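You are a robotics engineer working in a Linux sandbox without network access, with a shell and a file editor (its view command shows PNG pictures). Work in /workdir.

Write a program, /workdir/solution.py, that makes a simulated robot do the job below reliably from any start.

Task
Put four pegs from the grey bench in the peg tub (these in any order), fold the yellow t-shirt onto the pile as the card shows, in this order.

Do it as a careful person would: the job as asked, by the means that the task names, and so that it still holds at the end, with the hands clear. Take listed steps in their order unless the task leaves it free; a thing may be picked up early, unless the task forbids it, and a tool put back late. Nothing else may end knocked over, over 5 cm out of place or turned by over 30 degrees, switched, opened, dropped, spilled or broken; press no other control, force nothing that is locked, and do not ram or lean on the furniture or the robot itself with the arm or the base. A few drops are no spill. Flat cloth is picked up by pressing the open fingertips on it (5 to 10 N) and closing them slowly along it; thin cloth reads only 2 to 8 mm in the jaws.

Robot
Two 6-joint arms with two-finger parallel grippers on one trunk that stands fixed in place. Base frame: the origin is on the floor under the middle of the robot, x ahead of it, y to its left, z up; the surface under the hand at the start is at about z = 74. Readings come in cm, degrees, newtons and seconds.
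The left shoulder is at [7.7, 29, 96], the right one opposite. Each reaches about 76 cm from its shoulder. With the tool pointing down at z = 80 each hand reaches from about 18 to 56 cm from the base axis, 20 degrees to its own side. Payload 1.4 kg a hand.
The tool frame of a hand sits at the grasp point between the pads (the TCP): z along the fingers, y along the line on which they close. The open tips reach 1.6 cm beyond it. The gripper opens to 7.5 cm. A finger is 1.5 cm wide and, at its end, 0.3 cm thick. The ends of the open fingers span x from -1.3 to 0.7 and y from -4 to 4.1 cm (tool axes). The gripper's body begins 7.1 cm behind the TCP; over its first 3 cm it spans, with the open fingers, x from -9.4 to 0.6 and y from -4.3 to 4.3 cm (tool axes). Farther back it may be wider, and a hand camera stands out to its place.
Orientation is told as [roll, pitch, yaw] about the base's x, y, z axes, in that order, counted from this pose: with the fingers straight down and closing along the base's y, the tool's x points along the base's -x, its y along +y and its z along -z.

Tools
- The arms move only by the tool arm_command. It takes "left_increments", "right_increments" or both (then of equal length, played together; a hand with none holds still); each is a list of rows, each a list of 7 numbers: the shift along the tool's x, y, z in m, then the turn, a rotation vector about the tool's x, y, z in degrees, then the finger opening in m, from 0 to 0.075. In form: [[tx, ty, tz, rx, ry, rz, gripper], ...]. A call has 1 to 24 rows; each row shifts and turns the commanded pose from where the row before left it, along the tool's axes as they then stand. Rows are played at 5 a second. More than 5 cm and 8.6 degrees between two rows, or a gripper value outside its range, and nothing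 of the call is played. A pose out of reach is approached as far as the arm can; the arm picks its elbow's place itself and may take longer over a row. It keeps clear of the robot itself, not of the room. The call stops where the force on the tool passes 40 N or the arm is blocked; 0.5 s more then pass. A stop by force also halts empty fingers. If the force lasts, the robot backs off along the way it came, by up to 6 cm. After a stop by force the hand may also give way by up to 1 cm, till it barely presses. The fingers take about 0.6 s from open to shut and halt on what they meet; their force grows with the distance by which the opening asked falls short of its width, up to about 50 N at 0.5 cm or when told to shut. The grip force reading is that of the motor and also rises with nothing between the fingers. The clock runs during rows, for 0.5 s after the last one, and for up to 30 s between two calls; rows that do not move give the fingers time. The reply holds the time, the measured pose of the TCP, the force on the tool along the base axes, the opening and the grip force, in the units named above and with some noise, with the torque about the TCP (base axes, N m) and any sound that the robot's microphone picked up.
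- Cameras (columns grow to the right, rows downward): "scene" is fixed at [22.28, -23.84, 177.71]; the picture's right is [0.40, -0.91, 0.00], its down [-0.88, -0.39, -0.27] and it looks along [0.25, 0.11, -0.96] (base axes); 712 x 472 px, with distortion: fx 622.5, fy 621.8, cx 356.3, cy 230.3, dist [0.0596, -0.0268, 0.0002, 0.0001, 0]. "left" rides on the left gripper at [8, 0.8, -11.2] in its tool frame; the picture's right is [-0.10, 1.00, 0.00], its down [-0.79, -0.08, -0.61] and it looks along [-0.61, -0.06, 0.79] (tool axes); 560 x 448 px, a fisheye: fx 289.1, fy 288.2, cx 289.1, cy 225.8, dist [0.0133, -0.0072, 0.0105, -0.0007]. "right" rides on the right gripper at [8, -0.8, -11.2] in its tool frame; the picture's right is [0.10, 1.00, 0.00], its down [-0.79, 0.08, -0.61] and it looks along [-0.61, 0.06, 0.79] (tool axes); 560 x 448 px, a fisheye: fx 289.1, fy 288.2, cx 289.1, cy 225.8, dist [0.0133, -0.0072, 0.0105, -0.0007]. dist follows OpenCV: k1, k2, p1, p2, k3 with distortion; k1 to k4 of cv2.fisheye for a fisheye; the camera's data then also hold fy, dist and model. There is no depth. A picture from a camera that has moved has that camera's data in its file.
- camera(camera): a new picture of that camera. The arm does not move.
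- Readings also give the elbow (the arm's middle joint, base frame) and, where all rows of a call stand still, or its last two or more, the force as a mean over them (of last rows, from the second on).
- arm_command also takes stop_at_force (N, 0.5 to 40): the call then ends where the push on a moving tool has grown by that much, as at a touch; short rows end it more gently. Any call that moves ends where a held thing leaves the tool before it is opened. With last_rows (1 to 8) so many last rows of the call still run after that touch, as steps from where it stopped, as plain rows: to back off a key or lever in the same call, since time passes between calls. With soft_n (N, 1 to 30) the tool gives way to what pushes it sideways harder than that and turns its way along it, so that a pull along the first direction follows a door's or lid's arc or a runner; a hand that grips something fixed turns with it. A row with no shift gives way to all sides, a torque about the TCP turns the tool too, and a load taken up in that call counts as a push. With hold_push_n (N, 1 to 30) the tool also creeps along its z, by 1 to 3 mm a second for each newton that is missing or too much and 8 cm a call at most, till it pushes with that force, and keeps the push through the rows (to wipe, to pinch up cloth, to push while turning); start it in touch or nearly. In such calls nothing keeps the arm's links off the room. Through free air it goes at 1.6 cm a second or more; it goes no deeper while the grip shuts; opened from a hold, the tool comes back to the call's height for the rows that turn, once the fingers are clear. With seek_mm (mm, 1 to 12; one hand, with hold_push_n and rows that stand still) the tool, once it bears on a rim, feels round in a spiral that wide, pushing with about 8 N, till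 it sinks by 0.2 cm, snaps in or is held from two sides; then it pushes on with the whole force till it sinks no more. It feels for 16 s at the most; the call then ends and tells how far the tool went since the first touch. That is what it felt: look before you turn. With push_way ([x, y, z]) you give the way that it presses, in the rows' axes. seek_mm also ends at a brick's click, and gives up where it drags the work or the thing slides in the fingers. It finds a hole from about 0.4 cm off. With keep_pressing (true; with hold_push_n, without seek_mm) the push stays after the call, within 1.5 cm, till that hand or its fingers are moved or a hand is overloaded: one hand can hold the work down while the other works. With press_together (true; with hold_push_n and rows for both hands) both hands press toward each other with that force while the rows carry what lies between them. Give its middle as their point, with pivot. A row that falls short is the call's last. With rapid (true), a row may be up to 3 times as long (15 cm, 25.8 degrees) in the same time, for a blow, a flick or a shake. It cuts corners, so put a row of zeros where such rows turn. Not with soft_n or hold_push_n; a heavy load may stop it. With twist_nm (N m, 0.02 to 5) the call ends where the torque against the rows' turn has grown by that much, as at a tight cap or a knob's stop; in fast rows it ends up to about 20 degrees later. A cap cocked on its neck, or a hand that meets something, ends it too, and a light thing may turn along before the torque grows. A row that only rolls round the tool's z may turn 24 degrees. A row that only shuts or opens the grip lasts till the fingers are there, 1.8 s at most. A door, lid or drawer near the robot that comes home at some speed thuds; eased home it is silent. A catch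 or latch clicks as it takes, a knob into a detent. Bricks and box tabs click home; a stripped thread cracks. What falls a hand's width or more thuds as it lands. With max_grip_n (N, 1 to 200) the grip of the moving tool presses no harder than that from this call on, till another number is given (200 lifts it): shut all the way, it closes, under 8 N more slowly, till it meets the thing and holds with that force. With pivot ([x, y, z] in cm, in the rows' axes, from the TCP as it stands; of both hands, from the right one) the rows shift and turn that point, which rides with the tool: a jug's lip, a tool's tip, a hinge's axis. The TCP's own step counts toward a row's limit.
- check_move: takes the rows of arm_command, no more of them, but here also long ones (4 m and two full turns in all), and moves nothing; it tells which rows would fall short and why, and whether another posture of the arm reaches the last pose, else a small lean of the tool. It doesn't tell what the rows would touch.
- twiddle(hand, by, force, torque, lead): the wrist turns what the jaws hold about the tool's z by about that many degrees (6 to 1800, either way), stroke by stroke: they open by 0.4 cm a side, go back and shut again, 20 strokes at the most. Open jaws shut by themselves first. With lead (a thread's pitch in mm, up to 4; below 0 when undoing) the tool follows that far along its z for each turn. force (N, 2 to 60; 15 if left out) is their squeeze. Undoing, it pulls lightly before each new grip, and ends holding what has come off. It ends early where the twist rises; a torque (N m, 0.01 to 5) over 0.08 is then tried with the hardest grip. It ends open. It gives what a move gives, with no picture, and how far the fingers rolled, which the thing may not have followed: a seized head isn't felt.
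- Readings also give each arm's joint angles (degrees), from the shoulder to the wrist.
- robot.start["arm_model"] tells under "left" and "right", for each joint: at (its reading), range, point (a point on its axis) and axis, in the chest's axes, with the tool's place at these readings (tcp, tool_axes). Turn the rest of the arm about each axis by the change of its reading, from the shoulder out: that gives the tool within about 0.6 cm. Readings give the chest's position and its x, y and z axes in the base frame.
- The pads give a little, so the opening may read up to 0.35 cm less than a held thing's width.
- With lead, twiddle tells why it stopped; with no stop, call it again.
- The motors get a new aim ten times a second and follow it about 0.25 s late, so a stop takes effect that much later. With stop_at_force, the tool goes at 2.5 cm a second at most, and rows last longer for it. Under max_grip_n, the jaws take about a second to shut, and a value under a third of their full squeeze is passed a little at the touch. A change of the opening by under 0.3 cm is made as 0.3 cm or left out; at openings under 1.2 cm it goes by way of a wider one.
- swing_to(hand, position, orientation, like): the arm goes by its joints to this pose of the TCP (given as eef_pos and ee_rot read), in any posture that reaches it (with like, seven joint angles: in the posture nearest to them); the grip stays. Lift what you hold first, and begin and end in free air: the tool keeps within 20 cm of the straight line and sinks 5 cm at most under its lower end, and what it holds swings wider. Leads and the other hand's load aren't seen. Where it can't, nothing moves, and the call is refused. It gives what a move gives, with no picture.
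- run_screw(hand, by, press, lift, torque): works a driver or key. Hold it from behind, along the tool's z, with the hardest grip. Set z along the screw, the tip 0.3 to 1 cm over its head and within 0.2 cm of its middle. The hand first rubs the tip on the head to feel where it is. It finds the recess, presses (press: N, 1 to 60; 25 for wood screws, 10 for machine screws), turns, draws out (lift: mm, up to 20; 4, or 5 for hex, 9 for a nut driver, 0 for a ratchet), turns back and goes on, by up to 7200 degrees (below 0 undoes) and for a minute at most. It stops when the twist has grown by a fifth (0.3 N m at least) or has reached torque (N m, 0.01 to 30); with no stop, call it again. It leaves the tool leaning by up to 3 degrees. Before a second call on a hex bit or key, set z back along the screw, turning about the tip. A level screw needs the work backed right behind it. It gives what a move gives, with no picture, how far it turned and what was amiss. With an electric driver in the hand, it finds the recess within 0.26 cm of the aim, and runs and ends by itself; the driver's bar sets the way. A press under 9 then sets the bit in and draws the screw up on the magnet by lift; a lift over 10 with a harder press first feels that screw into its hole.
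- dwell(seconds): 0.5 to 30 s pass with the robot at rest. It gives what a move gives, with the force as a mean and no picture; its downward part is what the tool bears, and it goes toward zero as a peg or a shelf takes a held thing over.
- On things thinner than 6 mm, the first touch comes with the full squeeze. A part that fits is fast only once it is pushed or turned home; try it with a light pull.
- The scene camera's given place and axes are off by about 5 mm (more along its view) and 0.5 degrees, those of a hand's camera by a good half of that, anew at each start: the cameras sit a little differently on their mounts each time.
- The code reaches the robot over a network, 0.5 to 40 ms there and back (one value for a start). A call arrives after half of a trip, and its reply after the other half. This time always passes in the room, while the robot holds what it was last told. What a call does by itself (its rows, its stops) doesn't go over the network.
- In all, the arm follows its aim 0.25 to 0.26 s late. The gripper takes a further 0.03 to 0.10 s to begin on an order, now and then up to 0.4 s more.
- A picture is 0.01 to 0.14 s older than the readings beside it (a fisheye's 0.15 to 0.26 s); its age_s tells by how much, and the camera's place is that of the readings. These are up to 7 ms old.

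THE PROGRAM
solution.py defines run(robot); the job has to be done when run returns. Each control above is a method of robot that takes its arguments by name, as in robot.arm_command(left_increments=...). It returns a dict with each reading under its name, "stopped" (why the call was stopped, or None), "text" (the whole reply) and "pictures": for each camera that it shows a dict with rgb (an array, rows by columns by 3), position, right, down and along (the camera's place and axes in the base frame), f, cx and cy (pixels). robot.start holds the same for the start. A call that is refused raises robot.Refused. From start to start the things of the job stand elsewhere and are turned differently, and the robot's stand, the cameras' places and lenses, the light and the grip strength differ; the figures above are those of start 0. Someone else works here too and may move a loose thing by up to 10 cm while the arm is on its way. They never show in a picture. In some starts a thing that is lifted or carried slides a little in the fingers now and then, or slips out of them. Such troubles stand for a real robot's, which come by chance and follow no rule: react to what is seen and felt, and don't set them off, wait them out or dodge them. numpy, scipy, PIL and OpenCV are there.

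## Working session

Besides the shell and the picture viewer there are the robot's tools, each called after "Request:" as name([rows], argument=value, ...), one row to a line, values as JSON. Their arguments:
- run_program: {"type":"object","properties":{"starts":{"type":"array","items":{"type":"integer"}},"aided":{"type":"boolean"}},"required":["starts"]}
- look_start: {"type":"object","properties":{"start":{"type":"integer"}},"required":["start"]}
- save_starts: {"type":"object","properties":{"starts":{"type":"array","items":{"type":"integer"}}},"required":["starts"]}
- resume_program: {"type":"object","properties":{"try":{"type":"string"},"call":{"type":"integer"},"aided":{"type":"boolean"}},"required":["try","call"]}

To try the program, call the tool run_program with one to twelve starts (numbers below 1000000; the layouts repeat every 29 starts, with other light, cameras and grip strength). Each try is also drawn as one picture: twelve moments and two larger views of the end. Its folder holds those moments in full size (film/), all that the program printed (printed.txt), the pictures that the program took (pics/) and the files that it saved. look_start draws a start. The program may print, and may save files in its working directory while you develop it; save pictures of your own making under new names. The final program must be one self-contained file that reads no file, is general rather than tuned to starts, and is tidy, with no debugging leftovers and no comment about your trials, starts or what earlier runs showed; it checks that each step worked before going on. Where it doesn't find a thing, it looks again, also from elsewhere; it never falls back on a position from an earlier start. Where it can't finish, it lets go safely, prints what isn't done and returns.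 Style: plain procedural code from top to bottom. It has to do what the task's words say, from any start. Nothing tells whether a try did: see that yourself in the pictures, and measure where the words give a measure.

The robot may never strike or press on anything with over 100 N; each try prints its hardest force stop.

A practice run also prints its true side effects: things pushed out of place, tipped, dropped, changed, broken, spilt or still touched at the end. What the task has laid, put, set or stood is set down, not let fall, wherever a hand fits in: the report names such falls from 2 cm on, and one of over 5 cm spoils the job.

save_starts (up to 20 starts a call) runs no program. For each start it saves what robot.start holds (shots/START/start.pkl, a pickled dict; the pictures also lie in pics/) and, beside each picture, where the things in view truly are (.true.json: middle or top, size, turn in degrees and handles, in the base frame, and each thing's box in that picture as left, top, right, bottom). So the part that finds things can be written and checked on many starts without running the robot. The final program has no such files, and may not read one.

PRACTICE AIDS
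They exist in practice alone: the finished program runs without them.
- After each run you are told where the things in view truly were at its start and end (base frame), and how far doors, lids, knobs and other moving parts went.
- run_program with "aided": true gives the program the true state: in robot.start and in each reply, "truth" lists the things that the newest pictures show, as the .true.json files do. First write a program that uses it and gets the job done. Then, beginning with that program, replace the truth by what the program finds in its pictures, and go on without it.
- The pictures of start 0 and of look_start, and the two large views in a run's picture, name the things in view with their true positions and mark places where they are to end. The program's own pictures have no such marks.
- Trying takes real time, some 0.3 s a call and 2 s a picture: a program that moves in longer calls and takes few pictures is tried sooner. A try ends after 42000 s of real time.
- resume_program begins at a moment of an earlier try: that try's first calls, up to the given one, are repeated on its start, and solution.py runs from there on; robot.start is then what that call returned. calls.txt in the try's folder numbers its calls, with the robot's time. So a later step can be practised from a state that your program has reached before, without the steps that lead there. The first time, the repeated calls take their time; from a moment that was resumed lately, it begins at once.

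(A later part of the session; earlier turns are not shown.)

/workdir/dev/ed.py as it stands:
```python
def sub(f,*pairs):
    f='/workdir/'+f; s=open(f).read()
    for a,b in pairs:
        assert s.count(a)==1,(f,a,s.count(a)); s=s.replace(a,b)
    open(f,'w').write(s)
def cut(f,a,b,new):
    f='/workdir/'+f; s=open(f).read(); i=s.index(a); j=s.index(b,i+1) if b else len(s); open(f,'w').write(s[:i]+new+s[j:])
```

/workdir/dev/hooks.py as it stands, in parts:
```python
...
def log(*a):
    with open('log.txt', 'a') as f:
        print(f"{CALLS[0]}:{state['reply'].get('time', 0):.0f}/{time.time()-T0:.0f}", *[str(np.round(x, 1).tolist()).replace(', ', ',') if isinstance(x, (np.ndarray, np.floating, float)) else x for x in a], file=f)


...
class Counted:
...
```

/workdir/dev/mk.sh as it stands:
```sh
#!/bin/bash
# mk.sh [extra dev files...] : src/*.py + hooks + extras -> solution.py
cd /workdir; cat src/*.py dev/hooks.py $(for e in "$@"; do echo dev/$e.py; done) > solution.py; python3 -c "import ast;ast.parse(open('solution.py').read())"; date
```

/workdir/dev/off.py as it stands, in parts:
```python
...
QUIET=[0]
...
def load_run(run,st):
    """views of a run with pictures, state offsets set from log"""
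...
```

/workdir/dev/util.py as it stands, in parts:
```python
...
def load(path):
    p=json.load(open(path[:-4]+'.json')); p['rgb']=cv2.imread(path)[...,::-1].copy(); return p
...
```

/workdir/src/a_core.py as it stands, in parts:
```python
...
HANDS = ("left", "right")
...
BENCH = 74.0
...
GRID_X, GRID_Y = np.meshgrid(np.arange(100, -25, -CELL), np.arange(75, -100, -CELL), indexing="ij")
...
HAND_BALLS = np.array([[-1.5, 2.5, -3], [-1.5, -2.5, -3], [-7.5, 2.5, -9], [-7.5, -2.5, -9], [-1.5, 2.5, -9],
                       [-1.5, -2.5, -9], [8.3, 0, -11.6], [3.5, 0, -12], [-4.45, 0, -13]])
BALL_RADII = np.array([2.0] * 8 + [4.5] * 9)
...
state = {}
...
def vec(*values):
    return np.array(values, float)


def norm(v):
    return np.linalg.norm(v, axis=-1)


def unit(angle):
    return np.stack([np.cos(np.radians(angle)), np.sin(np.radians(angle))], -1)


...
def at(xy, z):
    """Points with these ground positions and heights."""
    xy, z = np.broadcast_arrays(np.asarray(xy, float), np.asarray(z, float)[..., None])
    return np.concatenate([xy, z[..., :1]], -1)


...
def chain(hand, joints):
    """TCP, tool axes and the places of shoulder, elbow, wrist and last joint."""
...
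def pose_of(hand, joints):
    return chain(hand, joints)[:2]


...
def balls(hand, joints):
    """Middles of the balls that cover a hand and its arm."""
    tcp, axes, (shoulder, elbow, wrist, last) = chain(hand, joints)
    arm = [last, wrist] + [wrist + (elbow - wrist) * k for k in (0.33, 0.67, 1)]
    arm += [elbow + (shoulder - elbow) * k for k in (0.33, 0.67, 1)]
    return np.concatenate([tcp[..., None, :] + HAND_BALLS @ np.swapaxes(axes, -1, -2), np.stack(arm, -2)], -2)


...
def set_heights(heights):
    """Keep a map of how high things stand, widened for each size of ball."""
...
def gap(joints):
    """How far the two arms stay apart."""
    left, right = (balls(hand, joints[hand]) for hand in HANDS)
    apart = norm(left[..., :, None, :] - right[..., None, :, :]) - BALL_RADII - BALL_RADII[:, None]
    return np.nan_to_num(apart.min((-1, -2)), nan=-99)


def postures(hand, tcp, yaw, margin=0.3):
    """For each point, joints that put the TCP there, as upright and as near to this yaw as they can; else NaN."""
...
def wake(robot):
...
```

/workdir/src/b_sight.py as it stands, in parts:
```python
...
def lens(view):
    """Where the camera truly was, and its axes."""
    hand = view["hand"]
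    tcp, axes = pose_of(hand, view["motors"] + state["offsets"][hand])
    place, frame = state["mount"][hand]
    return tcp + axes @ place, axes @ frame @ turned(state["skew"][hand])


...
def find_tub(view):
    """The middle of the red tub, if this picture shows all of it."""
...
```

```bash
cd /workdir; grep -h -H calibrated runs/01[1-6]_start*/log.txt | sed 's/runs\///; s/\/log.txt:[0-9]*:[0-9]*\/[0-9]* calibrated//' | sort -t_ -k2,2V | cut -c1-150; sed -n '2,28p' runs/016_start2/log.txt | cut -c1-200; sed -n '69,76p;88,103p' runs/016_start2/log.txt | cut -c1-120
```

```text
011_start0 26 0.3 [1.6,0.8,-0.0,-2.1,0.4,-1.8,-0.4,0.1,0.0,0.5,0.6,-0.6,-3.6,0.2,0.6,0.3,-0.2,-0.0] [59.2,-67.7,77.5]
016_start0 27 0.3 [1.5,0.5,0.3,-2.7,0.2,-1.7,-0.4,-0.0,-0.0,0.3,0.9,-1.0,-3.2,0.2,0.8,0.4,-0.2,-0.1] [58.9,-67.9,77.5]
016_start1 18 0.2 [0.0,0.0,0.0,0.0,0.0,0.0,0.0,0.0,0.0,-0.8,0.8,-0.5,0.5,-2.4,-2.4,-0.5,0.2,0.0] [44.0,-70.4,77.4]
011_start1 24 0.2 [1.9,1.5,-0.5,3.6,0.9,-0.0,-0.1,0.0,-0.0,-0.4,0.8,-0.2,0.4,-2.4,-2.7,-0.5,0.2,0.0] [44.3,-70.0,77.2]
011_start2 26 0.3 [4.6,3.2,-1.4,7.5,1.6,0.6,-0.5,0.1,0.0,1.3,0.9,0.2,-0.6,-1.0,1.6,-0.3,-0.1,0.0] [44.3,-60.5,77.4]
016_start2 27 0.2 [4.4,3.5,-1.6,7.5,1.7,0.5,-0.3,0.1,0.0,1.6,1.2,0.0,-0.4,-0.9,1.7,-0.3,-0.1,-0.0] [44.2,-60.3,77.3]
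011_start3 27 0.3 [1.2,0.9,-0.1,1.5,0.9,1.4,-0.1,-0.0,0.0,1.5,0.1,0.5,-2.0,1.1,-4.9,-0.8,-0.2,-0.1] [41.7,-47.7,77.3]
016_start3 29 0.3 [1.6,1.1,-0.3,1.8,1.4,1.5,-0.1,-0.0,0.0,1.7,0.6,-0.3,-1.5,1.0,-5.2,-0.7,-0.2,-0.1] [41.9,-47.6,77.4]
011_start4 25 0.3 [-0.4,1.1,-1.2,1.0,-2.1,1.6,-0.4,0.3,0.1,0.5,1.0,-0.9,0.3,1.3,3.8,0.2,0.0,0.0] [4.7,-63.6,78.0]
016_start5 28 0.2 [-0.9,1.2,-0.8,0.1,-1.1,2.3,-0.5,0.1,0.0,-0.5,0.8,-0.3,2.2,1.1,0.2,0.6,0.1,0.0] [42.8,-57.4,77.6]
011_start5 28 0.2 [-1.0,1.3,-0.9,0.1,-1.1,2.3,-0.4,0.1,0.0,-0.6,1.0,-0.5,2.3,1.2,0.1,0.5,0.2,0.0] [42.7,-57.4,77.6]
011_start6 22 0.2 [0.3,1.4,-1.2,4.6,1.0,1.0,0.1,0.0,-0.0,-0.4,1.8,-0.9,4.8,0.9,-2.5,-0.6,-0.1,-0.0] [48.7,-41.3,77.3]
016_start6 23 0.3 [0.2,1.3,-0.9,4.4,0.8,0.9,0.1,-0.0,-0.0,-0.1,1.6,-0.8,4.7,0.9,-2.2,-0.4,-0.1,-0.0] [48.9,-41.3,77.2]
011_start8 25 0.2 [0.8,0.3,0.2,1.5,1.7,-0.4,-0.4,0.1,0.0,0.0,1.6,-1.0,1.4,-0.1,-4.1,-0.4,0.2,0.0] [41.2,-51.0,77.5]
016_start8 26 0.2 [0.7,0.3,0.2,1.5,1.6,-0.5,-0.4,0.1,0.0,0.1,1.7,-1.2,1.6,-0.0,-4.0,-0.4,0.2,0.0] [41.2,-51.0,77.5]
016_start9 23 0.3 [-0.9,-0.2,0.8,-3.5,1.7,0.2,-0.3,-0.0,-0.0,-3.6,2.1,-1.1,4.1,-2.1,2.5,-0.1,0.0,0.0] [36.4,-58.5,77.4]
016_start12 27 0.3 [2.1,2.0,-2.1,2.4,1.9,0.4,-0.1,-0.0,-0.0,0.8,1.2,-0.9,-1.6,-1.4,-1.7,-0.0,-0.1,-0.0] [53.0,-55.8,77.3]
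011_start12 28 0.2 [2.1,1.5,-0.9,1.4,1.8,0.6,-0.4,0.0,0.0,0.5,1.4,-1.1,-1.8,-1.6,-1.7,-0.0,-0.1,-0.0] [53.0,-56.0,77.3]
011_start13 25 0.2 [0.4,-0.1,1.1,0.7,1.1,0.6,0.0,-0.2,-0.1,0.2,1.1,-0.1,0.0,-1.4,-0.8,-0.2,-0.1,-0.0] [46.1,-49.9,77.3]
016_start13 25 0.2 [0.6,0.2,0.8,0.7,1.3,0.8,0.1,-0.2,-0.0,0.1,1.2,-0.2,0.1,-1.4,-1.0,-0.1,-0.1,-0.0] [46.1,-49.9,77.3]
011_start21 25 0.3 [-2.0,0.3,0.2,-4.0,-0.3,2.8,-0.0,0.1,0.0,-1.7,1.0,0.4,1.0,-0.5,0.4,-0.3,0.2,0.0] [36.9,-73.2,77.6]
016_start21 27 0.3 [-2.2,0.4,0.5,-4.6,-0.5,2.7,-0.0,0.1,0.0,-1.9,1.1,0.1,1.1,-0.4,0.3,-0.3,0.2,0.0] [36.7,-73.3,77.5]
016_start28 25 0.2 [-1.3,-0.1,1.0,-1.1,-0.2,0.2,-0.2,-0.0,-0.0,-0.8,1.3,-0.4,2.6,1.5,-0.2,-0.0,0.1,0.0] [41.8,-29.2,77.4]
206:173/220 pile [48.9,-61.6] 170.5 20.8 17.3
206:173/221 pile [49.0,-61.9] 168.7 20.5 17.2
206:173/221 pile [48.8,-61.8] 169.0 20.8 17.5
206:173/221 pile [48.1,-61.4] 170.0 20.3 17.4
206:173/222 pile [49.1,-61.8] 171.0 21.0 17.4
206:173/223 pile [49.1,-62.0] 171.3 21.0 17.2
206:173/223 pile [48.5,-61.7] 169.7 19.9 17.4
212:194/238 tub [54.9,9.6] pile [49.0,-61.8,-9.5,20.8,17.3] 77.3
212:194/258 pegs 0 [29.8,0.9] [30.0,-6.8] [39.5,8.2] [29.5,13.2]
217:202/267 peg left [29.4,1.3] -145.7 17.9 [[31.4, 0.2, 74.8]]
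220:207/271 took 1.5 [0.1,0.0,0.2]
226:214/280 tub [54.8,9.8] 1.5 [[55.0, 8.1, 76.3]]
228:217/284 drop [0.1,-0.0,0.5]
233:223/290 peg left [29.7,-6.4] -151.8 4.8 [[31.3, -7.6, 74.8]]
236:228/294 took 1.5 [0.1,0.0,0.2]
240:234/301 tub [54.8,9.9] 1.5 [[55.4, 8.1, 76.3]]
242:237/304 drop [0.1,0.0,0.2]
247:242/309 peg left [39.6,8.6] 145.8 4.8 [[41.6, 7.3, 74.8]]
250:246/311 took 1.5 [0.2,-0.0,0.1]
258:252/318 tub [55.1,9.7] 1.5 [[55.5, 8.0, 76.3]]
260:255/322 drop [0.5,-0.1,0.7]
267:261/328 peg left [29.5,13.4] -143.2 5.0 [[31.5, 12.8, 74.8]]
270:267/331 took 1.5 [0.1,0.1,0.1]
280:276/343 tub [56.1,9.6] 1.5 [[56.3, 7.9, 76.3]]
282:279/347 drop [0.8,-0.7,1.2]
352:345/407 pegs 4
352:345/407 spread at [64.5,7.0] 180.0 6.300000190734863
521:601/1312 press [1.1,0.2,1.6]
522:602/1320 press [1.0,0.1,1.0]
523:602/1328 press [0.9,0.2,0.8]
524:604/1338 shut 0.0
526:606/1355 press [1.2,0.1,1.5]
527:607/1364 press [1.0,0.2,1.1]
528:608/1376 shut 0.0
530:610/1388 STOP stopped in row 2 (left hand): the force on the tool passed its limit at 40 N (the readings are from af
618:730/1662 press [2.1,0.1,2.6] [-0.2,-0.5,0.1]
619:731/1674 press [2.2,0.1,2.1] [-0.3,-0.5,0.5]
620:732/1683 press [2.0,0.0,1.5] [-0.4,-0.6,0.6]
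622:734/1710 shut 0.0 0.2
624:736/1731 press [0.1,-0.0,0.2]
625:737/1742 press [0.1,-0.1,0.4]
626:738/1753 press [0.2,0.0,0.8]
627:740/1782 shut 0.3 0.2
628:745/1834 span 32.0 0.2
629:746/1844 span 35.0 0.3
630:747/1855 span 38.0 0.9
631:748/1863 span 41.0 2.1
631:748/1864 lay two 38.4 [61.2,-20.5] 180.0 5.6
634:754/1924 STOP stopped in row 2 (left hand): the force on the tool passed its limit at 40 N (the readings are from af
634:754/1924 trouble stopped in row 2 (left hand): the force on the tool passed its limit at 40 N (the readings are from
636:757/1926 STOP stopped in row 2 (left hand): the force on the tool passed its limit at 86 N (the readings are from af
```

```bash
cd /workdir; python3 - <<'E'
import sys; sys.path.insert(0,'dev')
from off import *
QUIET[0]=1
V=load_run('016',2)
print(len(V))
last=None
for v in V:
    t=[x for x in v['truth'] or [] if x['name']=='peg tub']; f=find_tub(v)
    if f is not None and t and v['call']<530:
        print(v['call'],v['hand'][0],np.round(v['motors']).astype(int).tolist(),np.round(f-t[0]['centre'][:2],1),round(norm(lens(v)[0][:2]-f)))
E
```

```text
103
29 r [-5, 0, 92, 81, 90, 0] [-2.2  2. ] 51
46 r [40, 38, 47, 76, 90, 0] [-1.1  2.3] 28
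51 l [5, 0, 92, 82, 90, -1] [-1.7  0.8] 40
57 l [5, 38, 46, 75, 90, 0] [-0.6  2.3] 30
68 l [-40, 37, 48, 74, 90, 0] [-0.6  1.5] 21
74 l [-49, 22, 73, 75, 90, -1] [-0.8  1.2] 29
91 l [-51, -31, 105, 76, 88, -3] [-0.5  0.6] 48
94 l [-55, 7, 92, 66, 88, 43] [-0.4  1. ] 27
108 l [-49, 21, 103, 37, 89, -1] [-1.1  0.9] 29
140 r [55, 6, 93, 66, 92, -43] [-1.8  2.1] 35
150 r [51, -31, 105, 76, 92, 3] [-1.9  1.2] 55
236 l [-28, 46, 38, 71, 88, -2] [-0.1  1.5] 15
242 l [-56, 34, 61, 76, 88, -2] [-1.9  1.8] 28
252 l [-28, 46, 39, 70, 88, -1] [-0.2  1.7] 15
267 l [-28, 45, 41, 70, 89, -1] [-0.6  1.8] 15
275 l [-38, 43, 45, 77, 88, -2] [-1.1  1.8] 19
286 l [-27, 46, 38, 71, 88, -1] [-0.4  1.8] 16
310 l [-28, 47, 38, 71, 88, -1] [-0.   1.7] 16
320 l [21, -3, 93, 74, 89, 0] [-2.6  1.4] 44
338 l [-14, 35, 47, 68, 88, 0] [-0.7  1.6] 22
343 l [-49, -2, 93, 74, 88, -1] [-1.1  0.9] 39
346 l [-49, 34, 48, 68, 88, 0] [-0.1  1.5] 25
366 r [34, 37, 46, 76, 91, -1] [-0.9  1.6] 29
369 r [-2, 0, 92, 82, 91, -1] [-2.5  2.1] 52
377 l [-27, 29, 59, 62, 88, -2] [-0.3  1.8] 21
386 l [-22, 41, 41, 74, 90, -56] [0.  2.1] 16
389 l [-27, 34, 60, 56, 88, -2] [-0.6  1.7] 18
401 r [2, -4, 84, 79, 91, -1] [-1.8  1.3] 51
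411 r [1, 23, 50, 86, 91, -1] [-1.5  1.3] 45
428 l [-39, 10, 67, 78, 87, -3] [-1.1  1.5] 34
435 r [25, 10, 69, 81, 91, -1] [-2.1  2. ] 42
468 r [11, 0, 99, 81, 91, 0] [-2.5  1.8] 51
```

```bash
cd /workdir
cat > dev/x5.py <<'E'


def run(robot):
    import os
    wake(Counted(robot)); rng = np.random.default_rng(int(time.time() * 1e6) % 2**31); out = []
    set_heights(np.full(GRID_X.shape, BENCH))
    try:
      while len(out) < 110:
        mid = vec(rng.uniform(25, 64), rng.uniform(-22, 22)); ang = 90 + rng.choice([0, 1, 1]) * rng.uniform(-70, 70)
        z = rng.choice([76, 76, 76, 90, 110]) + np.array([0, rng.choice([0, 0, 0, 10, 22])])[rng.permutation(2)]
        rolls = rng.choice([0, 1, 1]) * rng.uniform(-100, 100, 2) + rng.uniform(-20, 20, 2)
        seps = np.arange(60, 0, -1.0)
        J = {h: postures(h, at(mid + s * seps[:, None] / 2 * unit(ang), zz), np.full(len(seps), r)) for h, s, zz, r in zip(HANDS, (1, -1), z, rolls)}
        g = gap(J); k = np.flatnonzero((g > -5) & (g < 9))
        if len(k) < 8 or g[k[0]] < 6 or g[k[-1]] > -2 or (np.diff(k) > 1).any(): continue
        k = k[:22]
        if max(abs(np.diff(J[h][k], axis=0)).max() for h in HANDS) > 15: continue
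        rows = {}
        for h in HANDS:
            tcp, axes = state['aim'][h]; rows[h] = []
            for t, a in zip(*pose_of(h, J[h][k])):
                rows[h].append(np.r_[(t - tcp) @ axes / 100, Rotation.from_matrix(axes.T @ a).as_rotvec(degrees=True), 0.0].tolist()); tcp, axes = t, a
        try: text = state['robot'].check_move(left_increments=rows['left'], right_increments=rows['right'])['text']
        except Exception as e: text = 'ERR ' + str(e)
        out.append((J['left'][k], J['right'][k], text))
    except Exception:
        log(traceback.format_exc())
    pickle.dump(out, open('pairs.pkl', 'wb'))
E
dev/mk.sh x5
```

```text
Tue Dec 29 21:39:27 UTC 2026
```

Request:
run_program(starts=[0,1,2,3])

```text
start 0: the program ran to its end; ended at 4 s after 110 calls; force stops 0; side effects: none; picture: runs/017_start0/film.png
truly, at the start (base frame, cm): peg middle [39.5, -3.7, 74.8], turned -45.0 degrees; peg tub middle [59.6, 7.1, 76.3], turned 25.0 degrees; peg middle [34.8, 4.5, 74.8], turned -1.0 degrees; peg middle [43.5, 14.0, 74.8], turned 28.0 degrees; peg middle [33.0, 10.7, 74.8], turned 17.0 degrees; yellow t-shirt middle [53.1, -33.8, 76.2], its own corners (two of the hem, then the upper outer ends) [[49.2, -37.7, 74.3], [53.3, -33.1, 74.2], [58.3, -38.5, 74.1], [45.1, -24.5, 74.2]], the middle of its top edge [56.2, -29.0, 74.2], 22% lying open
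truly, at the end (base frame, cm): peg middle [39.5, -3.7, 74.8], turned -45.0 degrees; peg tub middle [59.6, 7.1, 76.3], turned 25.0 degrees; peg middle [34.8, 4.5, 74.8], turned -1.0 degrees; peg middle [43.5, 14.0, 74.8], turned 28.0 degrees; peg middle [33.0, 10.7, 74.8], turned 17.0 degrees; yellow t-shirt middle [53.1, -33.8, 76.2], its own corners (two of the hem, then the upper outer ends) [[49.2, -37.7, 74.3], [53.3, -33.1, 74.2], [58.3, -38.5, 74.1], [45.1, -24.5, 74.2]], the middle of its top edge [56.2, -29.0, 74.2], 22% lying open

start 1: the program ran to its end; ended at 3 s after 110 calls; force stops 0; side effects: none; picture: runs/017_start1/film.png
truly, at the start (base frame, cm): peg middle [68.5, -7.5, 74.8], turned -54.0 degrees; peg tub middle [52.6, -13.1, 76.3], turned -148.0 degrees; peg middle [38.6, 0.4, 74.8], turned -15.0 degrees; peg middle [33.0, -13.2, 74.8], turned -1.0 degrees; peg middle [48.5, 5.4, 74.8], turned -8.0 degrees; yellow t-shirt middle [56.3, -35.1, 76.2], its own corners (two of the hem, then the upper outer ends) [[51.2, -37.3, 74.3], [56.8, -34.6, 74.2], [59.4, -41.4, 74.1], [52.3, -23.5, 74.2]], the middle of its top edge [61.0, -31.8, 74.2], 22% lying open
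truly, at the end (base frame, cm): peg middle [68.5, -7.5, 74.8], turned -54.0 degrees; peg tub middle [52.6, -13.1, 76.3], turned -148.0 degrees; peg middle [38.6, 0.4, 74.8], turned -15.0 degrees; peg middle [33.0, -13.2, 74.8], turned -1.0 degrees; peg middle [48.5, 5.4, 74.8], turned -8.0 degrees; yellow t-shirt middle [56.3, -35.1, 76.2], its own corners (two of the hem, then the upper outer ends) [[51.2, -37.3, 74.3], [56.8, -34.6, 74.2], [59.4, -41.4, 74.1], [52.3, -23.5, 74.2]], the middle of its top edge [61.0, -31.8, 74.2], 22% lying open

start 2: the program ran to its end; ended at 2 s after 110 calls; force stops 0; side effects: none; picture: runs/017_start2/film.png
truly, at the start (base frame, cm): peg middle [31.3, -7.6, 74.8], turned 25.0 degrees; peg tub middle [55.0, 8.1, 76.3], turned -20.0 degrees; peg middle [31.5, 12.8, 74.8], turned 35.0 degrees; peg middle [31.4, 0.2, 74.8], turned 31.0 degrees; peg middle [41.6, 7.3, 74.8], turned -37.0 degrees; yellow t-shirt middle [50.2, -29.7, 76.2], its own corners (two of the hem, then the upper outer ends) [[46.2, -33.6, 74.3], [50.4, -29.0, 74.2], [55.3, -34.5, 74.1], [42.3, -20.3, 74.2]], the middle of its top edge [53.4, -24.9, 74.2], 22% lying open
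truly, at the end (base frame, cm): peg middle [31.3, -7.6, 74.8], turned 25.0 degrees; peg tub middle [55.0, 8.1, 76.3], turned -20.0 degrees; peg middle [31.5, 12.8, 74.8], turned 35.0 degrees; peg middle [31.4, 0.2, 74.8], turned 31.0 degrees; peg middle [41.6, 7.3, 74.8], turned -37.0 degrees; yellow t-shirt middle [50.2, -29.7, 76.2], its own corners (two of the hem, then the upper outer ends) [[46.2, -33.6, 74.3], [50.4, -29.0, 74.2], [55.3, -34.5, 74.1], [42.3, -20.3, 74.2]], the middle of its top edge [53.4, -24.9, 74.2], 22% lying open

start 3: the program ran to its end; ended at 3 s after 110 calls; force stops 0; side effects: none; picture: runs/017_start3/film.png
truly, at the start (base frame, cm): peg middle [36.1, 33.8, 74.8], turned 179.0 degrees; peg tub middle [60.3, 27.9, 76.3], turned -93.0 degrees; peg middle [38.6, 14.1, 74.8], turned 9.0 degrees; peg middle [37.8, 10.0, 74.8], turned 0.0 degrees; peg middle [53.9, 7.4, 74.8], turned -136.0 degrees; yellow t-shirt middle [48.7, -6.7, 76.2], its own corners (two of the hem, then the upper outer ends) [[43.2, -6.7, 74.3], [49.3, -6.4, 74.2], [49.1, -13.7, 74.1], [49.6, 5.6, 74.2]], the middle of its top edge [54.4, -5.5, 74.2], 22% lying open; folding card middle [74.2, -4.0, 87.3], turned -80.0 degrees
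truly, at the end (base frame, cm): peg middle [36.1, 33.8, 74.8], turned 179.0 degrees; peg tub middle [60.3, 27.9, 76.3], turned -93.0 degrees; peg middle [38.6, 14.1, 74.8], turned 9.0 degrees; peg middle [37.8, 10.0, 74.8], turned 0.0 degrees; peg middle [53.9, 7.4, 74.8], turned -136.0 degrees; yellow t-shirt middle [48.7, -6.7, 76.2], its own corners (two of the hem, then the upper outer ends) [[43.2, -6.7, 74.3], [49.3, -6.4, 74.2], [49.1, -13.7, 74.1], [49.6, 5.6, 74.2]], the middle of its top edge [54.4, -5.5, 74.2], 22% lying open; folding card middle [74.2, -4.0, 87.3], turned -80.0 degrees
```

```bash
cd /workdir; python3 - <<'E'
import pickle,re,collections
O=[o for s in range(4) for o in pickle.load(open(f'runs/017_start{s}/pairs.pkl','rb'))]
for o in O[:3]: print(o[2][:700],'\n--')
print(collections.Counter(re.sub(r'[\d.]+','#',o[2])[:110] for o in O).most_common(8))
E
```

```text
every row is in reach 
--
every row is in reach 
--
right hand would fall short: row 10 (row 10: the arm would meet the other arm; short by 0.5 cm and 0.0 degrees; another posture of the arm reaches the last pose) 
--
[('every row is in reach', 286), ('left hand would fall short: row # (row #: the arm would meet the other arm; short by # cm and # degrees; anoth', 90), ('left hand would fall short: row # (row #: the arm would meet the other arm; short by # cm and # degrees; no cl', 28), ('right hand would fall short: row # (row #: the arm would meet the other arm; short by # cm and # degrees; anot', 22), ('left hand would fall short: row #, # (row #: the arm would meet the other arm; short by # cm and # degrees; an', 5), ('right hand would fall short: row # (row #: the arm would meet the other arm; short by # cm and # degrees; no c', 2), ("right hand would fall short: row #, #,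 # (row #: the arm would meet the robot's body; short by # cm and # degr", 2), ('right hand would fall short: row #, #, # (row #: the arm would meet the other arm; short by # cm and # degrees', 1)]
```

```bash
cd /workdir; cat > dev/g1.py <<'E'
from off import *
O=[o for s in range(4) for o in pickle.load(open(f'runs/017_start{s}/pairs.pkl','rb'))]
L=[];R=[];Y=[];F=[]
for l,r,t in O:
    m=re.search(r'row (\d+): the arm would meet the other arm',t)
    if 'body' in t or (not m and 'every row' not in t): continue
    k=int(m[1])-1 if m else len(l)
    if k==0: F.append((l[0],r[0])); continue
    for i in range(max(0,k-3),min(k+1,len(l))): L.append(l[i]);R.append(r[i]);Y.append(i==k)
L,R,Y=map(np.array,(L,R,Y))
if __name__=='__main__':
    g=gap({'left':L,'right':R}); print(len(F),Y.sum(),np.percentile(g[Y],[0,10,25,50,75,90,100]).round(1))
    l,r=balls('left',L),balls('right',R); A=norm(l[:,:,None]-r[:,None])-BALL_RADII-BALL_RADII[:,None]
    import collections
    for name,S in (('fail',Y),('ok',~Y)):
        d=collections.defaultdict(list)
        for a,gg in zip(A[S],g[S]): d[tuple(sorted(np.unravel_index(a.argmin(),a.shape)))].append(gg)
        print(name,[(tuple(map(int,k)),len(v),round(min(v),1),round(max(v),1)) for k,v in sorted(d.items(),key=lambda x:-len(x[1]))[:16]])
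E
python3 dev/g1.py
```

```text
0 149 [-4.2 -2.5 -1.3  0.8  2.7  3.7  6.2]
fail [((6, 8), 18, np.float64(-4.2), np.float64(2.4)), ((0, 1), 15, np.float64(-3.1), np.float64(5.3)), ((2, 5), 14, np.float64(-1.4), np.float64(4.3)), ((2, 3), 12, np.float64(-2.8), np.float64(3.9)), ((3, 4), 11, np.float64(-0.4), np.float64(3.7)), ((0, 10), 8, np.float64(1.2), np.float64(2.3)), ((2, 2), 5, np.float64(-0.4), np.float64(3.8)), ((6, 7), 5, np.float64(-2.9), np.float64(-1.3)), ((1, 8), 4, np.float64(-0.7), np.float64(0.7)), ((4, 5), 4, np.float64(-2.5), np.float64(6.2)), ((0, 3), 4, np.float64(-0.7), np.float64(5.5)), ((6, 10), 3, np.float64(0.2), np.float64(3.3)), ((1, 7), 3, np.float64(0.5), np.float64(4.9)), ((0, 6), 3, np.float64(-1.4), np.float64(-0.8)), ((6, 6), 3, np.float64(-1.6), np.float64(2.8)), ((2, 4), 2, np.float64(-1.1), np.float64(-1.0))]
ok [((0, 1), 169, np.float64(-3.9), np.float64(8.3)), ((8, 8), 167, np.float64(-5.0), np.float64(6.2)), ((6, 8), 79, np.float64(-4.9), np.float64(3.5)), ((7, 8), 68, np.float64(-5.0), np.float64(-1.3)), ((3, 8), 59, np.float64(-4.7), np.float64(4.9)), ((0, 10), 56, np.float64(-5.0), np.float64(4.7)), ((2, 8), 53, np.float64(-5.0), np.float64(7.9)), ((2, 5), 45, np.float64(-3.6), np.float64(7.1)), ((2, 3), 43, np.float64(-3.7), np.float64(6.9)), ((3, 4), 43, np.float64(-3.8), np.float64(7.1)), ((8, 10), 40, np.float64(-5.0), np.float64(-2.2)), ((1, 8), 37, np.float64(-4.8), np.float64(3.3)), ((1, 10), 34, np.float64(-4.8), np.float64(3.3)), ((10, 10), 34, np.float64(-4.9), np.float64(4.9)), ((4, 5), 31, np.float64(-3.7), np.float64(5.6)), ((6, 7), 27, np.float64(-3.6), np.float64(-0.2))]
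```

```bash
cd /workdir; cat > dev/g2.py <<'E'
from g1 import *
import collections
c=collections.Counter(); ok=[];bad=[]
for l,r,t in O:
    m=re.search(r'row (\d+): the arm would meet the other arm; short by (\S+) cm',t); g=gap({'left':l,'right':r})
    if m: c[len(l)-int(m[1])]+=1; bad.append((len(l),int(m[1]),float(m[2]),round(g[-1],1)))
    elif 'every' in t: ok.append((len(l),round(g[-1],1)))
print(c); print(bad[:25]); print(collections.Counter(o[0] for o in ok)); print(collections.Counter(o[0] for o in bad))
E
python3 dev/g2.py | sed 's/np.float64//g'
```

```text
Counter({9: 34, 8: 20, 10: 14, 6: 14, 5: 11, 3: 11, 7: 9, 11: 8, 4: 8, 0: 5, 12: 5, 2: 3, 13: 3, 16: 2, 1: 2, 15: 1})
[(19, 10, 0.5, (-4.9)), (14, 6, 0.5, (-4.0)), (22, 13, 0.5, (-3.5)), (15, 7, 0.3, (-4.2)), (15, 5, 0.4, (-4.4)), (18, 13, 0.4, (-3.9)), (22, 15, 0.5, (-4.4)), (21, 19, 0.4, (-3.5)), (18, 15, 0.3, (-2.5)), (22, 13, 0.3, (-3.2)), (22, 19, 0.5, (-2.6)), (20, 13, 0.5, (-2.6)), (22, 19, 0.4, (-3.1)), (15, 6, 0.4, (-4.4)), (19, 8, 0.5, (-2.3)), (22, 14, 0.5, (-3.9)), (22, 22, 0.3, (-2.6)), (22, 16, 0.3, (-2.3)), (18, 10, 0.4, (-4.7)), (22, 15, 0.4, (-2.3)), (22, 17, 0.3, (-3.4)), (17, 8, 0.4, (-4.5)), (22, 14, 0.5, (-3.3)), (18, 15, 0.4, (-2.6)), (22, 11, 0.5, (-2.5))]
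Counter({22: 90, 17: 43, 16: 28, 15: 28, 19: 26, 18: 26, 21: 23, 14: 12, 20: 9, 13: 1})
Counter({22: 54, 17: 17, 19: 16, 16: 15, 18: 14, 15: 12, 20: 10, 21: 7, 14: 5})
```

```bash
cd /workdir; python3 - <<'E'
import sys; sys.path.insert(0,'dev')
from ed import *
sub('dev/x5.py',("len(out) < 110","len(out) < 600"),("np.arange(60, 0, -1.0)","np.arange(70, -10, -2.5)"),("(g > -5) & (g < 9)","(g > -8) & (g < 14)"),("len(k) < 8 or g[k[0]] < 6 or g[k[-1]] > -2","len(k) < 5 or g[k[0]] < 9 or g[k[-1]] > -3"),("> 15: continue","> 20: continue"),("degrees=True), 0.0]","degrees=True), 0.035]"))
E
dev/mk.sh x5
```

```text
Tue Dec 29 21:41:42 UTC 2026
```

Request:
run_program(starts=[0,1], aided=true)

```text
start 0: the program ran to its end; ended at 17 s after 600 calls; force stops 0; side effects: none; picture: runs/018_start0/film.png
truly, at the start (base frame, cm): peg middle [39.5, -3.7, 74.8], turned -45.0 degrees; peg tub middle [59.6, 7.1, 76.3], turned 25.0 degrees; peg middle [34.8, 4.5, 74.8], turned -1.0 degrees; peg middle [43.5, 14.0, 74.8], turned 28.0 degrees; peg middle [33.0, 10.7, 74.8], turned 17.0 degrees; yellow t-shirt middle [53.1, -33.8, 76.2], its own corners (two of the hem, then the upper outer ends) [[49.2, -37.7, 74.3], [53.3, -33.1, 74.2], [58.3, -38.5, 74.1], [45.1, -24.5, 74.2]], the middle of its top edge [56.2, -29.0, 74.2], 22% lying open
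truly, at the end (base frame, cm): peg middle [39.5, -3.7, 74.8], turned -45.0 degrees; peg tub middle [59.6, 7.1, 76.3], turned 25.0 degrees; peg middle [34.8, 4.5, 74.8], turned -1.0 degrees; peg middle [43.5, 14.0, 74.8], turned 28.0 degrees; peg middle [33.0, 10.7, 74.8], turned 17.0 degrees; yellow t-shirt middle [53.1, -33.8, 76.2], its own corners (two of the hem, then the upper outer ends) [[49.2, -37.7, 74.3], [53.3, -33.1, 74.2], [58.3, -38.5, 74.1], [45.1, -24.5, 74.2]], the middle of its top edge [56.2, -29.0, 74.2], 22% lying open

start 1: the program ran to its end; ended at 14 s after 600 calls; force stops 0; side effects: none; picture: runs/018_start1/film.png
truly, at the start (base frame, cm): peg middle [68.5, -7.5, 74.8], turned -54.0 degrees; peg tub middle [52.6, -13.1, 76.3], turned -148.0 degrees; peg middle [38.6, 0.4, 74.8], turned -15.0 degrees; peg middle [33.0, -13.2, 74.8], turned -1.0 degrees; peg middle [48.5, 5.4, 74.8], turned -8.0 degrees; yellow t-shirt middle [56.3, -35.1, 76.2], its own corners (two of the hem, then the upper outer ends) [[51.2, -37.3, 74.3], [56.8, -34.6, 74.2], [59.4, -41.4, 74.1], [52.3, -23.5, 74.2]], the middle of its top edge [61.0, -31.8, 74.2], 22% lying open
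truly, at the end (base frame, cm): peg middle [68.5, -7.5, 74.8], turned -54.0 degrees; peg tub middle [52.6, -13.1, 76.3], turned -148.0 degrees; peg middle [38.6, 0.4, 74.8], turned -15.0 degrees; peg middle [33.0, -13.2, 74.8], turned -1.0 degrees; peg middle [48.5, 5.4, 74.8], turned -8.0 degrees; yellow t-shirt middle [56.3, -35.1, 76.2], its own corners (two of the hem, then the upper outer ends) [[51.2, -37.3, 74.3], [56.8, -34.6, 74.2], [59.4, -41.4, 74.1], [52.3, -23.5, 74.2]], the middle of its top edge [61.0, -31.8, 74.2], 22% lying open
```

```bash
cd /workdir; cat > dev/g3.py <<'E'
from off import *
import collections
O=[o for d in glob.glob('runs/01[78]_start*/pairs.pkl') for o in pickle.load(open(d,'rb'))]
L=[];R=[];n=collections.Counter()
for l,r,t in O:
    m=re.search(r'row (\d+): the arm would meet the other arm; short by (\S+) cm',t)
    n[bool(m)]+=1
    if 'body' in t or not m or m[1]=='1': continue
    k=int(m[1])-1; who=t.split()[0]; step=norm(pose_of('left',l[k])[0]-pose_of('left',l[k-1])[0]); s=1-float(m[2])/step
    L.append(l[k-1]+(l[k]-l[k-1])*(s if who=='left' else 1)); R.append(r[k-1]+(r[k]-r[k-1])*(s if who=='right' else 0))
L,R=np.array(L),np.array(R); print(n,len(L))
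g=gap({'left':L,'right':R}); print(np.percentile(g,[0,1,10,25,50,75,90,99,100]).round(1))
C={h:chain(h,J) for h,J in (('left',L),('right',R))}
def model(P,rad):
    B=[]
    for h in HANDS:
        tcp,axes,(sh,el,wr,la)=C[h]
        arm=[la,wr]+[wr+(el-wr)*k for k in (.33,.67,1)]+[el+(sh-el)*k for k in (.33,.67,1)]
        B.append(np.concatenate([tcp[:,None]+P@np.swapaxes(axes,-1,-2),np.stack(arm,-2)],-2))
    A=norm(B[0][:,:,None]-B[1][:,None])-rad-rad[:,None]; return A.min((1,2))
def fit(P0,r0,free):
    n=len(P0)
    def f(x):
        P=P0+x[:3*n].reshape(n,3)*free; return np.r_[model(P,r0+x[3*n:]),0.3*x]
    x=optimize.least_squares(f,np.zeros(3*n+len(r0)),loss='soft_l1',f_scale=.7).x
    P=P0+x[:3*n].reshape(n,3)*free; rad=r0+x[3*n:]; print(np.c_[P,rad[:n]].round(1).tolist(),rad[n:].round(1),np.percentile(model(P,rad),[0,1,10,25,50,75,90,99,100]).round(1),sep='\n')
fit(HAND_BALLS.astype(float),BALL_RADII,0); fit(HAND_BALLS.astype(float),BALL_RADII,1)
fit(np.array([[0,0,0],[-1,0,-4],[-3,0,-8],[-4.5,0,-12],[8,0,-11.6],[3,0,-12.]]),np.r_[3,4,5,5,2,2,[4.]*8],np.array([1,0,1]))
E
python3 dev/g3.py
```

```text
Counter({True: 1072, False: 568}) 1056
[-4.5 -3.7 -2.7 -1.8  0.5  2.6  4.   7.5  9.1]
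[[-1.5, 2.5, -3.0, 1.2], [-1.5, -2.5, -3.0, 1.3], [-7.5, 2.5, -9.0, 2.0], [-7.5, -2.5, -9.0, 1.4], [-1.5, 2.5, -9.0, 0.4], [-1.5, -2.5, -9.0, 1.5], [8.3, 0.0, -11.6, -0.0], [3.5, 0.0, -12.0, 0.6], [-4.4, 0.0, -13.0, 2.7]]
[ 6.2  7.1  5.7  6.7 12.2  4.5  4.5  4.5]
[-5.9 -2.9 -1.5 -0.8 -0.   0.8  1.8  4.7  5.8]
[[-1.7, 4.1, -2.8, 1.3], [-0.3, -3.3, -1.2, 1.3], [-7.8, 5.1, -8.6, 1.7], [-10.9, -5.2, -8.0, 0.8], [0.7, 4.8, -8.0, 2.0], [0.9, -6.7, -10.8, 1.4], [8.5, -0.2, -12.6, 1.0], [3.3, -0.8, -13.7, 0.9], [-6.6, -0.6, -18.3, 5.5]]
[3.5 6.6 3.9 7.3 4.5 9.5 4.5 4.5]
[-4.4 -2.8 -1.2 -0.6  0.   0.6  1.2  3.4  5.4]
[[0.5, 0.0, 5.6, 0.9], [1.4, 0.0, -2.2, 0.8], [-5.2, 0.0, -4.9, 2.3], [-5.0, 0.0, -17.3, 6.5], [7.7, 0.0, -10.2, 1.2], [3.8, 0.0, -9.1, 0.6]]
[ 4.   7.   4.   6.2 11.7  4.   4.   4. ]
[-5.4 -3.3 -1.6 -0.8 -0.   0.8  2.1  4.6  5.6]
```

```bash
cd /workdir; cat > dev/g4.py <<'E'
exec(open('dev/g3.py').read().split('def model')[0])
S=np.linspace(0,1,9)
def arm(h,off=0):
    tcp,axes,(sh,el,wr,la)=C[h]
    return np.stack([la,(la+wr)/2]+[wr+(el-wr)*k for k in S]+[el+(sh-el)*k for k in S[1:5]],-2)
ARM={h:arm(h) for h in HANDS}
def model(P,rad):
    B=[np.concatenate([C[h][0][:,None]+P@np.swapaxes(C[h][1],-1,-2),ARM[h]],-2) for h in HANDS]
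    return norm(B[0][:,:,None]-B[1][:,None])-rad-rad[:,None]
def fit(P0,r0):
    n=len(P0); x=np.r_[P0.ravel(),r0]; x0=x.copy(); m=len(r0); I=np.arange(len(L))
    def parts(x):
        P,rad=x[:3*n].reshape(n,3),x[3*n:]; B=[np.concatenate([C[h][0][:,None]+P@np.swapaxes(C[h][1],-1,-2),ARM[h]],-2) for h in HANDS]
        D=B[0][:,:,None]-B[1][:,None]; A=norm(D)-rad-rad[:,None]; i,j=np.unravel_index(A.reshape(len(L),-1).argmin(1),(m,m)); return A[I,i,j],i,j,D[I,i,j]/norm(D[I,i,j])[:,None]
    def f(x): return np.r_[parts(x)[0],0.15*(x-x0)]
    def jac(x):
        a,i,j,u=parts(x); J=np.zeros((len(L),len(x))); np.add.at(J,(I,3*n+i),-1); np.add.at(J,(I,3*n+j),-1)
        for h,k,s in (('left',i,1),('right',j,-1)):
            w=s*np.einsum('ni,nij->nj',u,C[h][1]); q=k<n
            for d in range(3): np.add.at(J,(I[q],3*k[q]+d),w[q,d])
        return np.vstack([J,0.15*np.eye(len(x))])
    r=optimize.least_squares(f,x,jac,loss='soft_l1',f_scale=.5); x=r.x; a,i,j,_=parts(x); return r.cost,x,a,np.bincount(np.r_[i,j],minlength=m),n
rng=np.random.default_rng(0); res=[]
for t in range(8):
    P=np.vstack([HAND_BALLS,[[0,0,0],[-4.45,0,-17],[-4.45,0,-8]]])+rng.normal(0,1.2*(t>0),(12,3)); res.append(fit(P,np.r_[[2.]*8,4,1.5,4,4,[4.5]*15]))
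res.sort(key=lambda r:r[0]); print([round(r[0]) for r in res])
for c,x,a,cnt,n in res[:2]:
    print(np.c_[x[:3*n].reshape(n,3),x[3*n:4*n],cnt[:n]].round(1).tolist(),x[4*n:].round(1),cnt[n:],np.percentile(a,[0,1,10,25,50,75,90,99,100]).round(1),sep='\n')
E
python3 dev/g4.py
```

```text
Counter({True: 1072, False: 568}) 1056
[-4.5 -3.7 -2.7 -1.8  0.5  2.6  4.   7.5  9.1]
[220, 226, 226, 228, 251, 259, 265, 271]
[[-1.9, 6.2, -0.2, 1.0, 130.0], [-0.3, -6.2, -2.4, 1.7, 215.0], [-9.6, 6.5, -11.0, 1.1, 224.0], [-10.2, -5.0, -8.3, 1.7, 200.0], [0.1, 6.9, -10.5, 1.0, 233.0], [-1.2, -5.7, -13.3, 1.9, 178.0], [9.5, -0.1, -11.5, 1.0, 140.0], [3.0, -1.7, -10.1, 0.8, 81.0], [-3.9, 1.7, -12.6, 0.5, 45.0], [2.6, 2.9, -1.3, 0.7, 91.0], [-8.0, -1.2, -19.5, 4.6, 187.0], [-6.2, -2.3, -10.5, 0.9, 75.0]]
[2.  5.1 4.1 4.4 4.2 2.9 2.1 4.2 6.9 4.5 4.5 9.8 4.5 4.5 4.5]
[  8 189  41  31  19   1   0   0  13   0   0  11   0   0   0]
[-4.2 -2.5 -1.  -0.5 -0.   0.5  1.1  2.9  4.3]
[[-6.3, 5.3, -4.9, 1.5, 128.0], [-0.7, -4.7, -3.0, 1.7, 164.0], [-10.8, 0.4, -12.2, 0.7, 75.0], [-10.6, -4.1, -7.7, 1.1, 96.0], [0.1, 6.2, -9.8, 1.7, 247.0], [-3.5, -6.5, -12.7, 2.0, 257.0], [9.3, -0.2, -14.9, 1.3, 179.0], [2.2, -4.3, -13.0, 1.5, 156.0], [-0.6, 5.8, -16.4, 1.1, 92.0], [-0.5, 3.3, -0.3, 1.3, 165.0], [-7.2, 3.0, -20.2, 4.3, 189.0], [-6.4, -1.9, -8.9, 0.3, 46.0]]
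[2.  3.6 5.7 5.  4.3 3.9 3.8 4.5 4.5 9.  4.5 4.5 4.5 4.5 4.5]
[ 39   7 222  10  16   6   1   0   0  17   0   0   0   0   0]
[-3.6 -2.4 -1.  -0.5  0.   0.5  1.1  3.   6.1]
```

```bash
cd /workdir; cat > dev/g5.py <<'E'
exec(open('dev/g3.py').read().split('def model')[0])
def model(P,rad,S):
    B=[]
    for h in HANDS:
        tcp,axes,(sh,el,wr,la)=C[h]
        arm=[la]+[wr+(el-wr)*k for k in S]+[el+(sh-el)*k for k in (.33,.67,1)]
        B.append(np.concatenate([tcp[:,None]+P@np.swapaxes(axes,-1,-2),np.stack(arm,-2)],-2))
    return (norm(B[0][:,:,None]-B[1][:,None])-rad-rad[:,None]).min((1,2))
def build(x):
    P=[];r=[]
    for k in range(4): P+=[x[4*k:4*k+3],x[4*k:4*k+3]*(1,-1,1)]; r+=[x[4*k+3]]*2
    for k in range(2): a=x[16+3*k:19+3*k]; P.append([a[0],0,a[1]]); r.append(a[2])
    return np.array(P),np.r_[r,x[22],x[23],[x[24]]*3,x[25],x[26],5,5],(0,.25,.5,.75,1)
x0=np.array([-1,4.5,-2,1.5, -9,5,-9,2, -.5,5.5,-10,2, -4,4,-15,2, 8.5,-12,2, -7,-19.5,4.6, 3.5,5.3,4.5,7,6.])
def f(x): e=model(*build(x)); return np.r_[np.where(e>0,1.8*e,e),.3*(x-x0)]
x=optimize.least_squares(f,x0,loss='soft_l1',f_scale=1.5).x; print(x.round(1).tolist(),np.percentile(model(*build(x)),[0,1,10,25,50,75,90,97,99,100]).round(1))
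for w in (2,2.3,2.6):
  for a in (4.5,5.5,6.5):
    print(w,a,np.percentile(model(HAND_BALLS*(1,w,1),np.r_[[2.]*8,4.5,4.5,[a]*7],(0,.33,.67,1)),[0,1,10,25,50,75,90,97,99,100]).round(1))
E
python3 dev/g5.py
```

```text
Counter({True: 1072, False: 568}) 1056
[-4.5 -3.7 -2.7 -1.8  0.5  2.6  4.   7.5  9.1]
[-1.0, 4.8, -1.2, 1.5, -9.6, 6.4, -8.9, 1.6, -0.6, 6.7, -10.4, 1.3, -4.4, 3.6, -17.8, 3.2, 8.9, -13.0, 1.9, -8.4, -19.8, 4.6, 2.9, 5.7, 4.8, 10.1, 6.0] [-4.9 -3.1 -1.7 -1.1 -0.4  0.3  0.8  1.6  2.2  3.6]
2 4.5 [-5.7 -4.5 -3.  -2.3 -1.2  0.6  2.2  4.   5.3  8.3]
2 5.5 [-5.7 -4.5 -3.  -2.3 -1.2  0.1  1.7  3.8  5.1  7.3]
2 6.5 [-6.2 -4.6 -3.1 -2.4 -1.4 -0.3  1.   3.1  4.4  6.3]
2.3 4.5 [-5.7 -4.9 -3.2 -2.5 -1.4  0.2  1.9  3.8  5.   8. ]
2.3 5.5 [-5.7 -4.9 -3.2 -2.5 -1.5 -0.2  1.4  3.3  4.6  7. ]
2.3 6.5 [-6.2 -5.  -3.3 -2.6 -1.7 -0.6  0.7  2.6  4.   6. ]
2.6 4.5 [-6.3 -5.1 -3.5 -2.7 -1.6 -0.   1.6  3.5  4.7  7.8]
2.6 5.5 [-6.3 -5.1 -3.5 -2.7 -1.7 -0.5  1.2  2.8  4.3  6.8]
2.6 6.5 [-6.3 -5.2 -3.6 -2.8 -1.9 -0.8  0.6  2.3  3.7  5.8]
```

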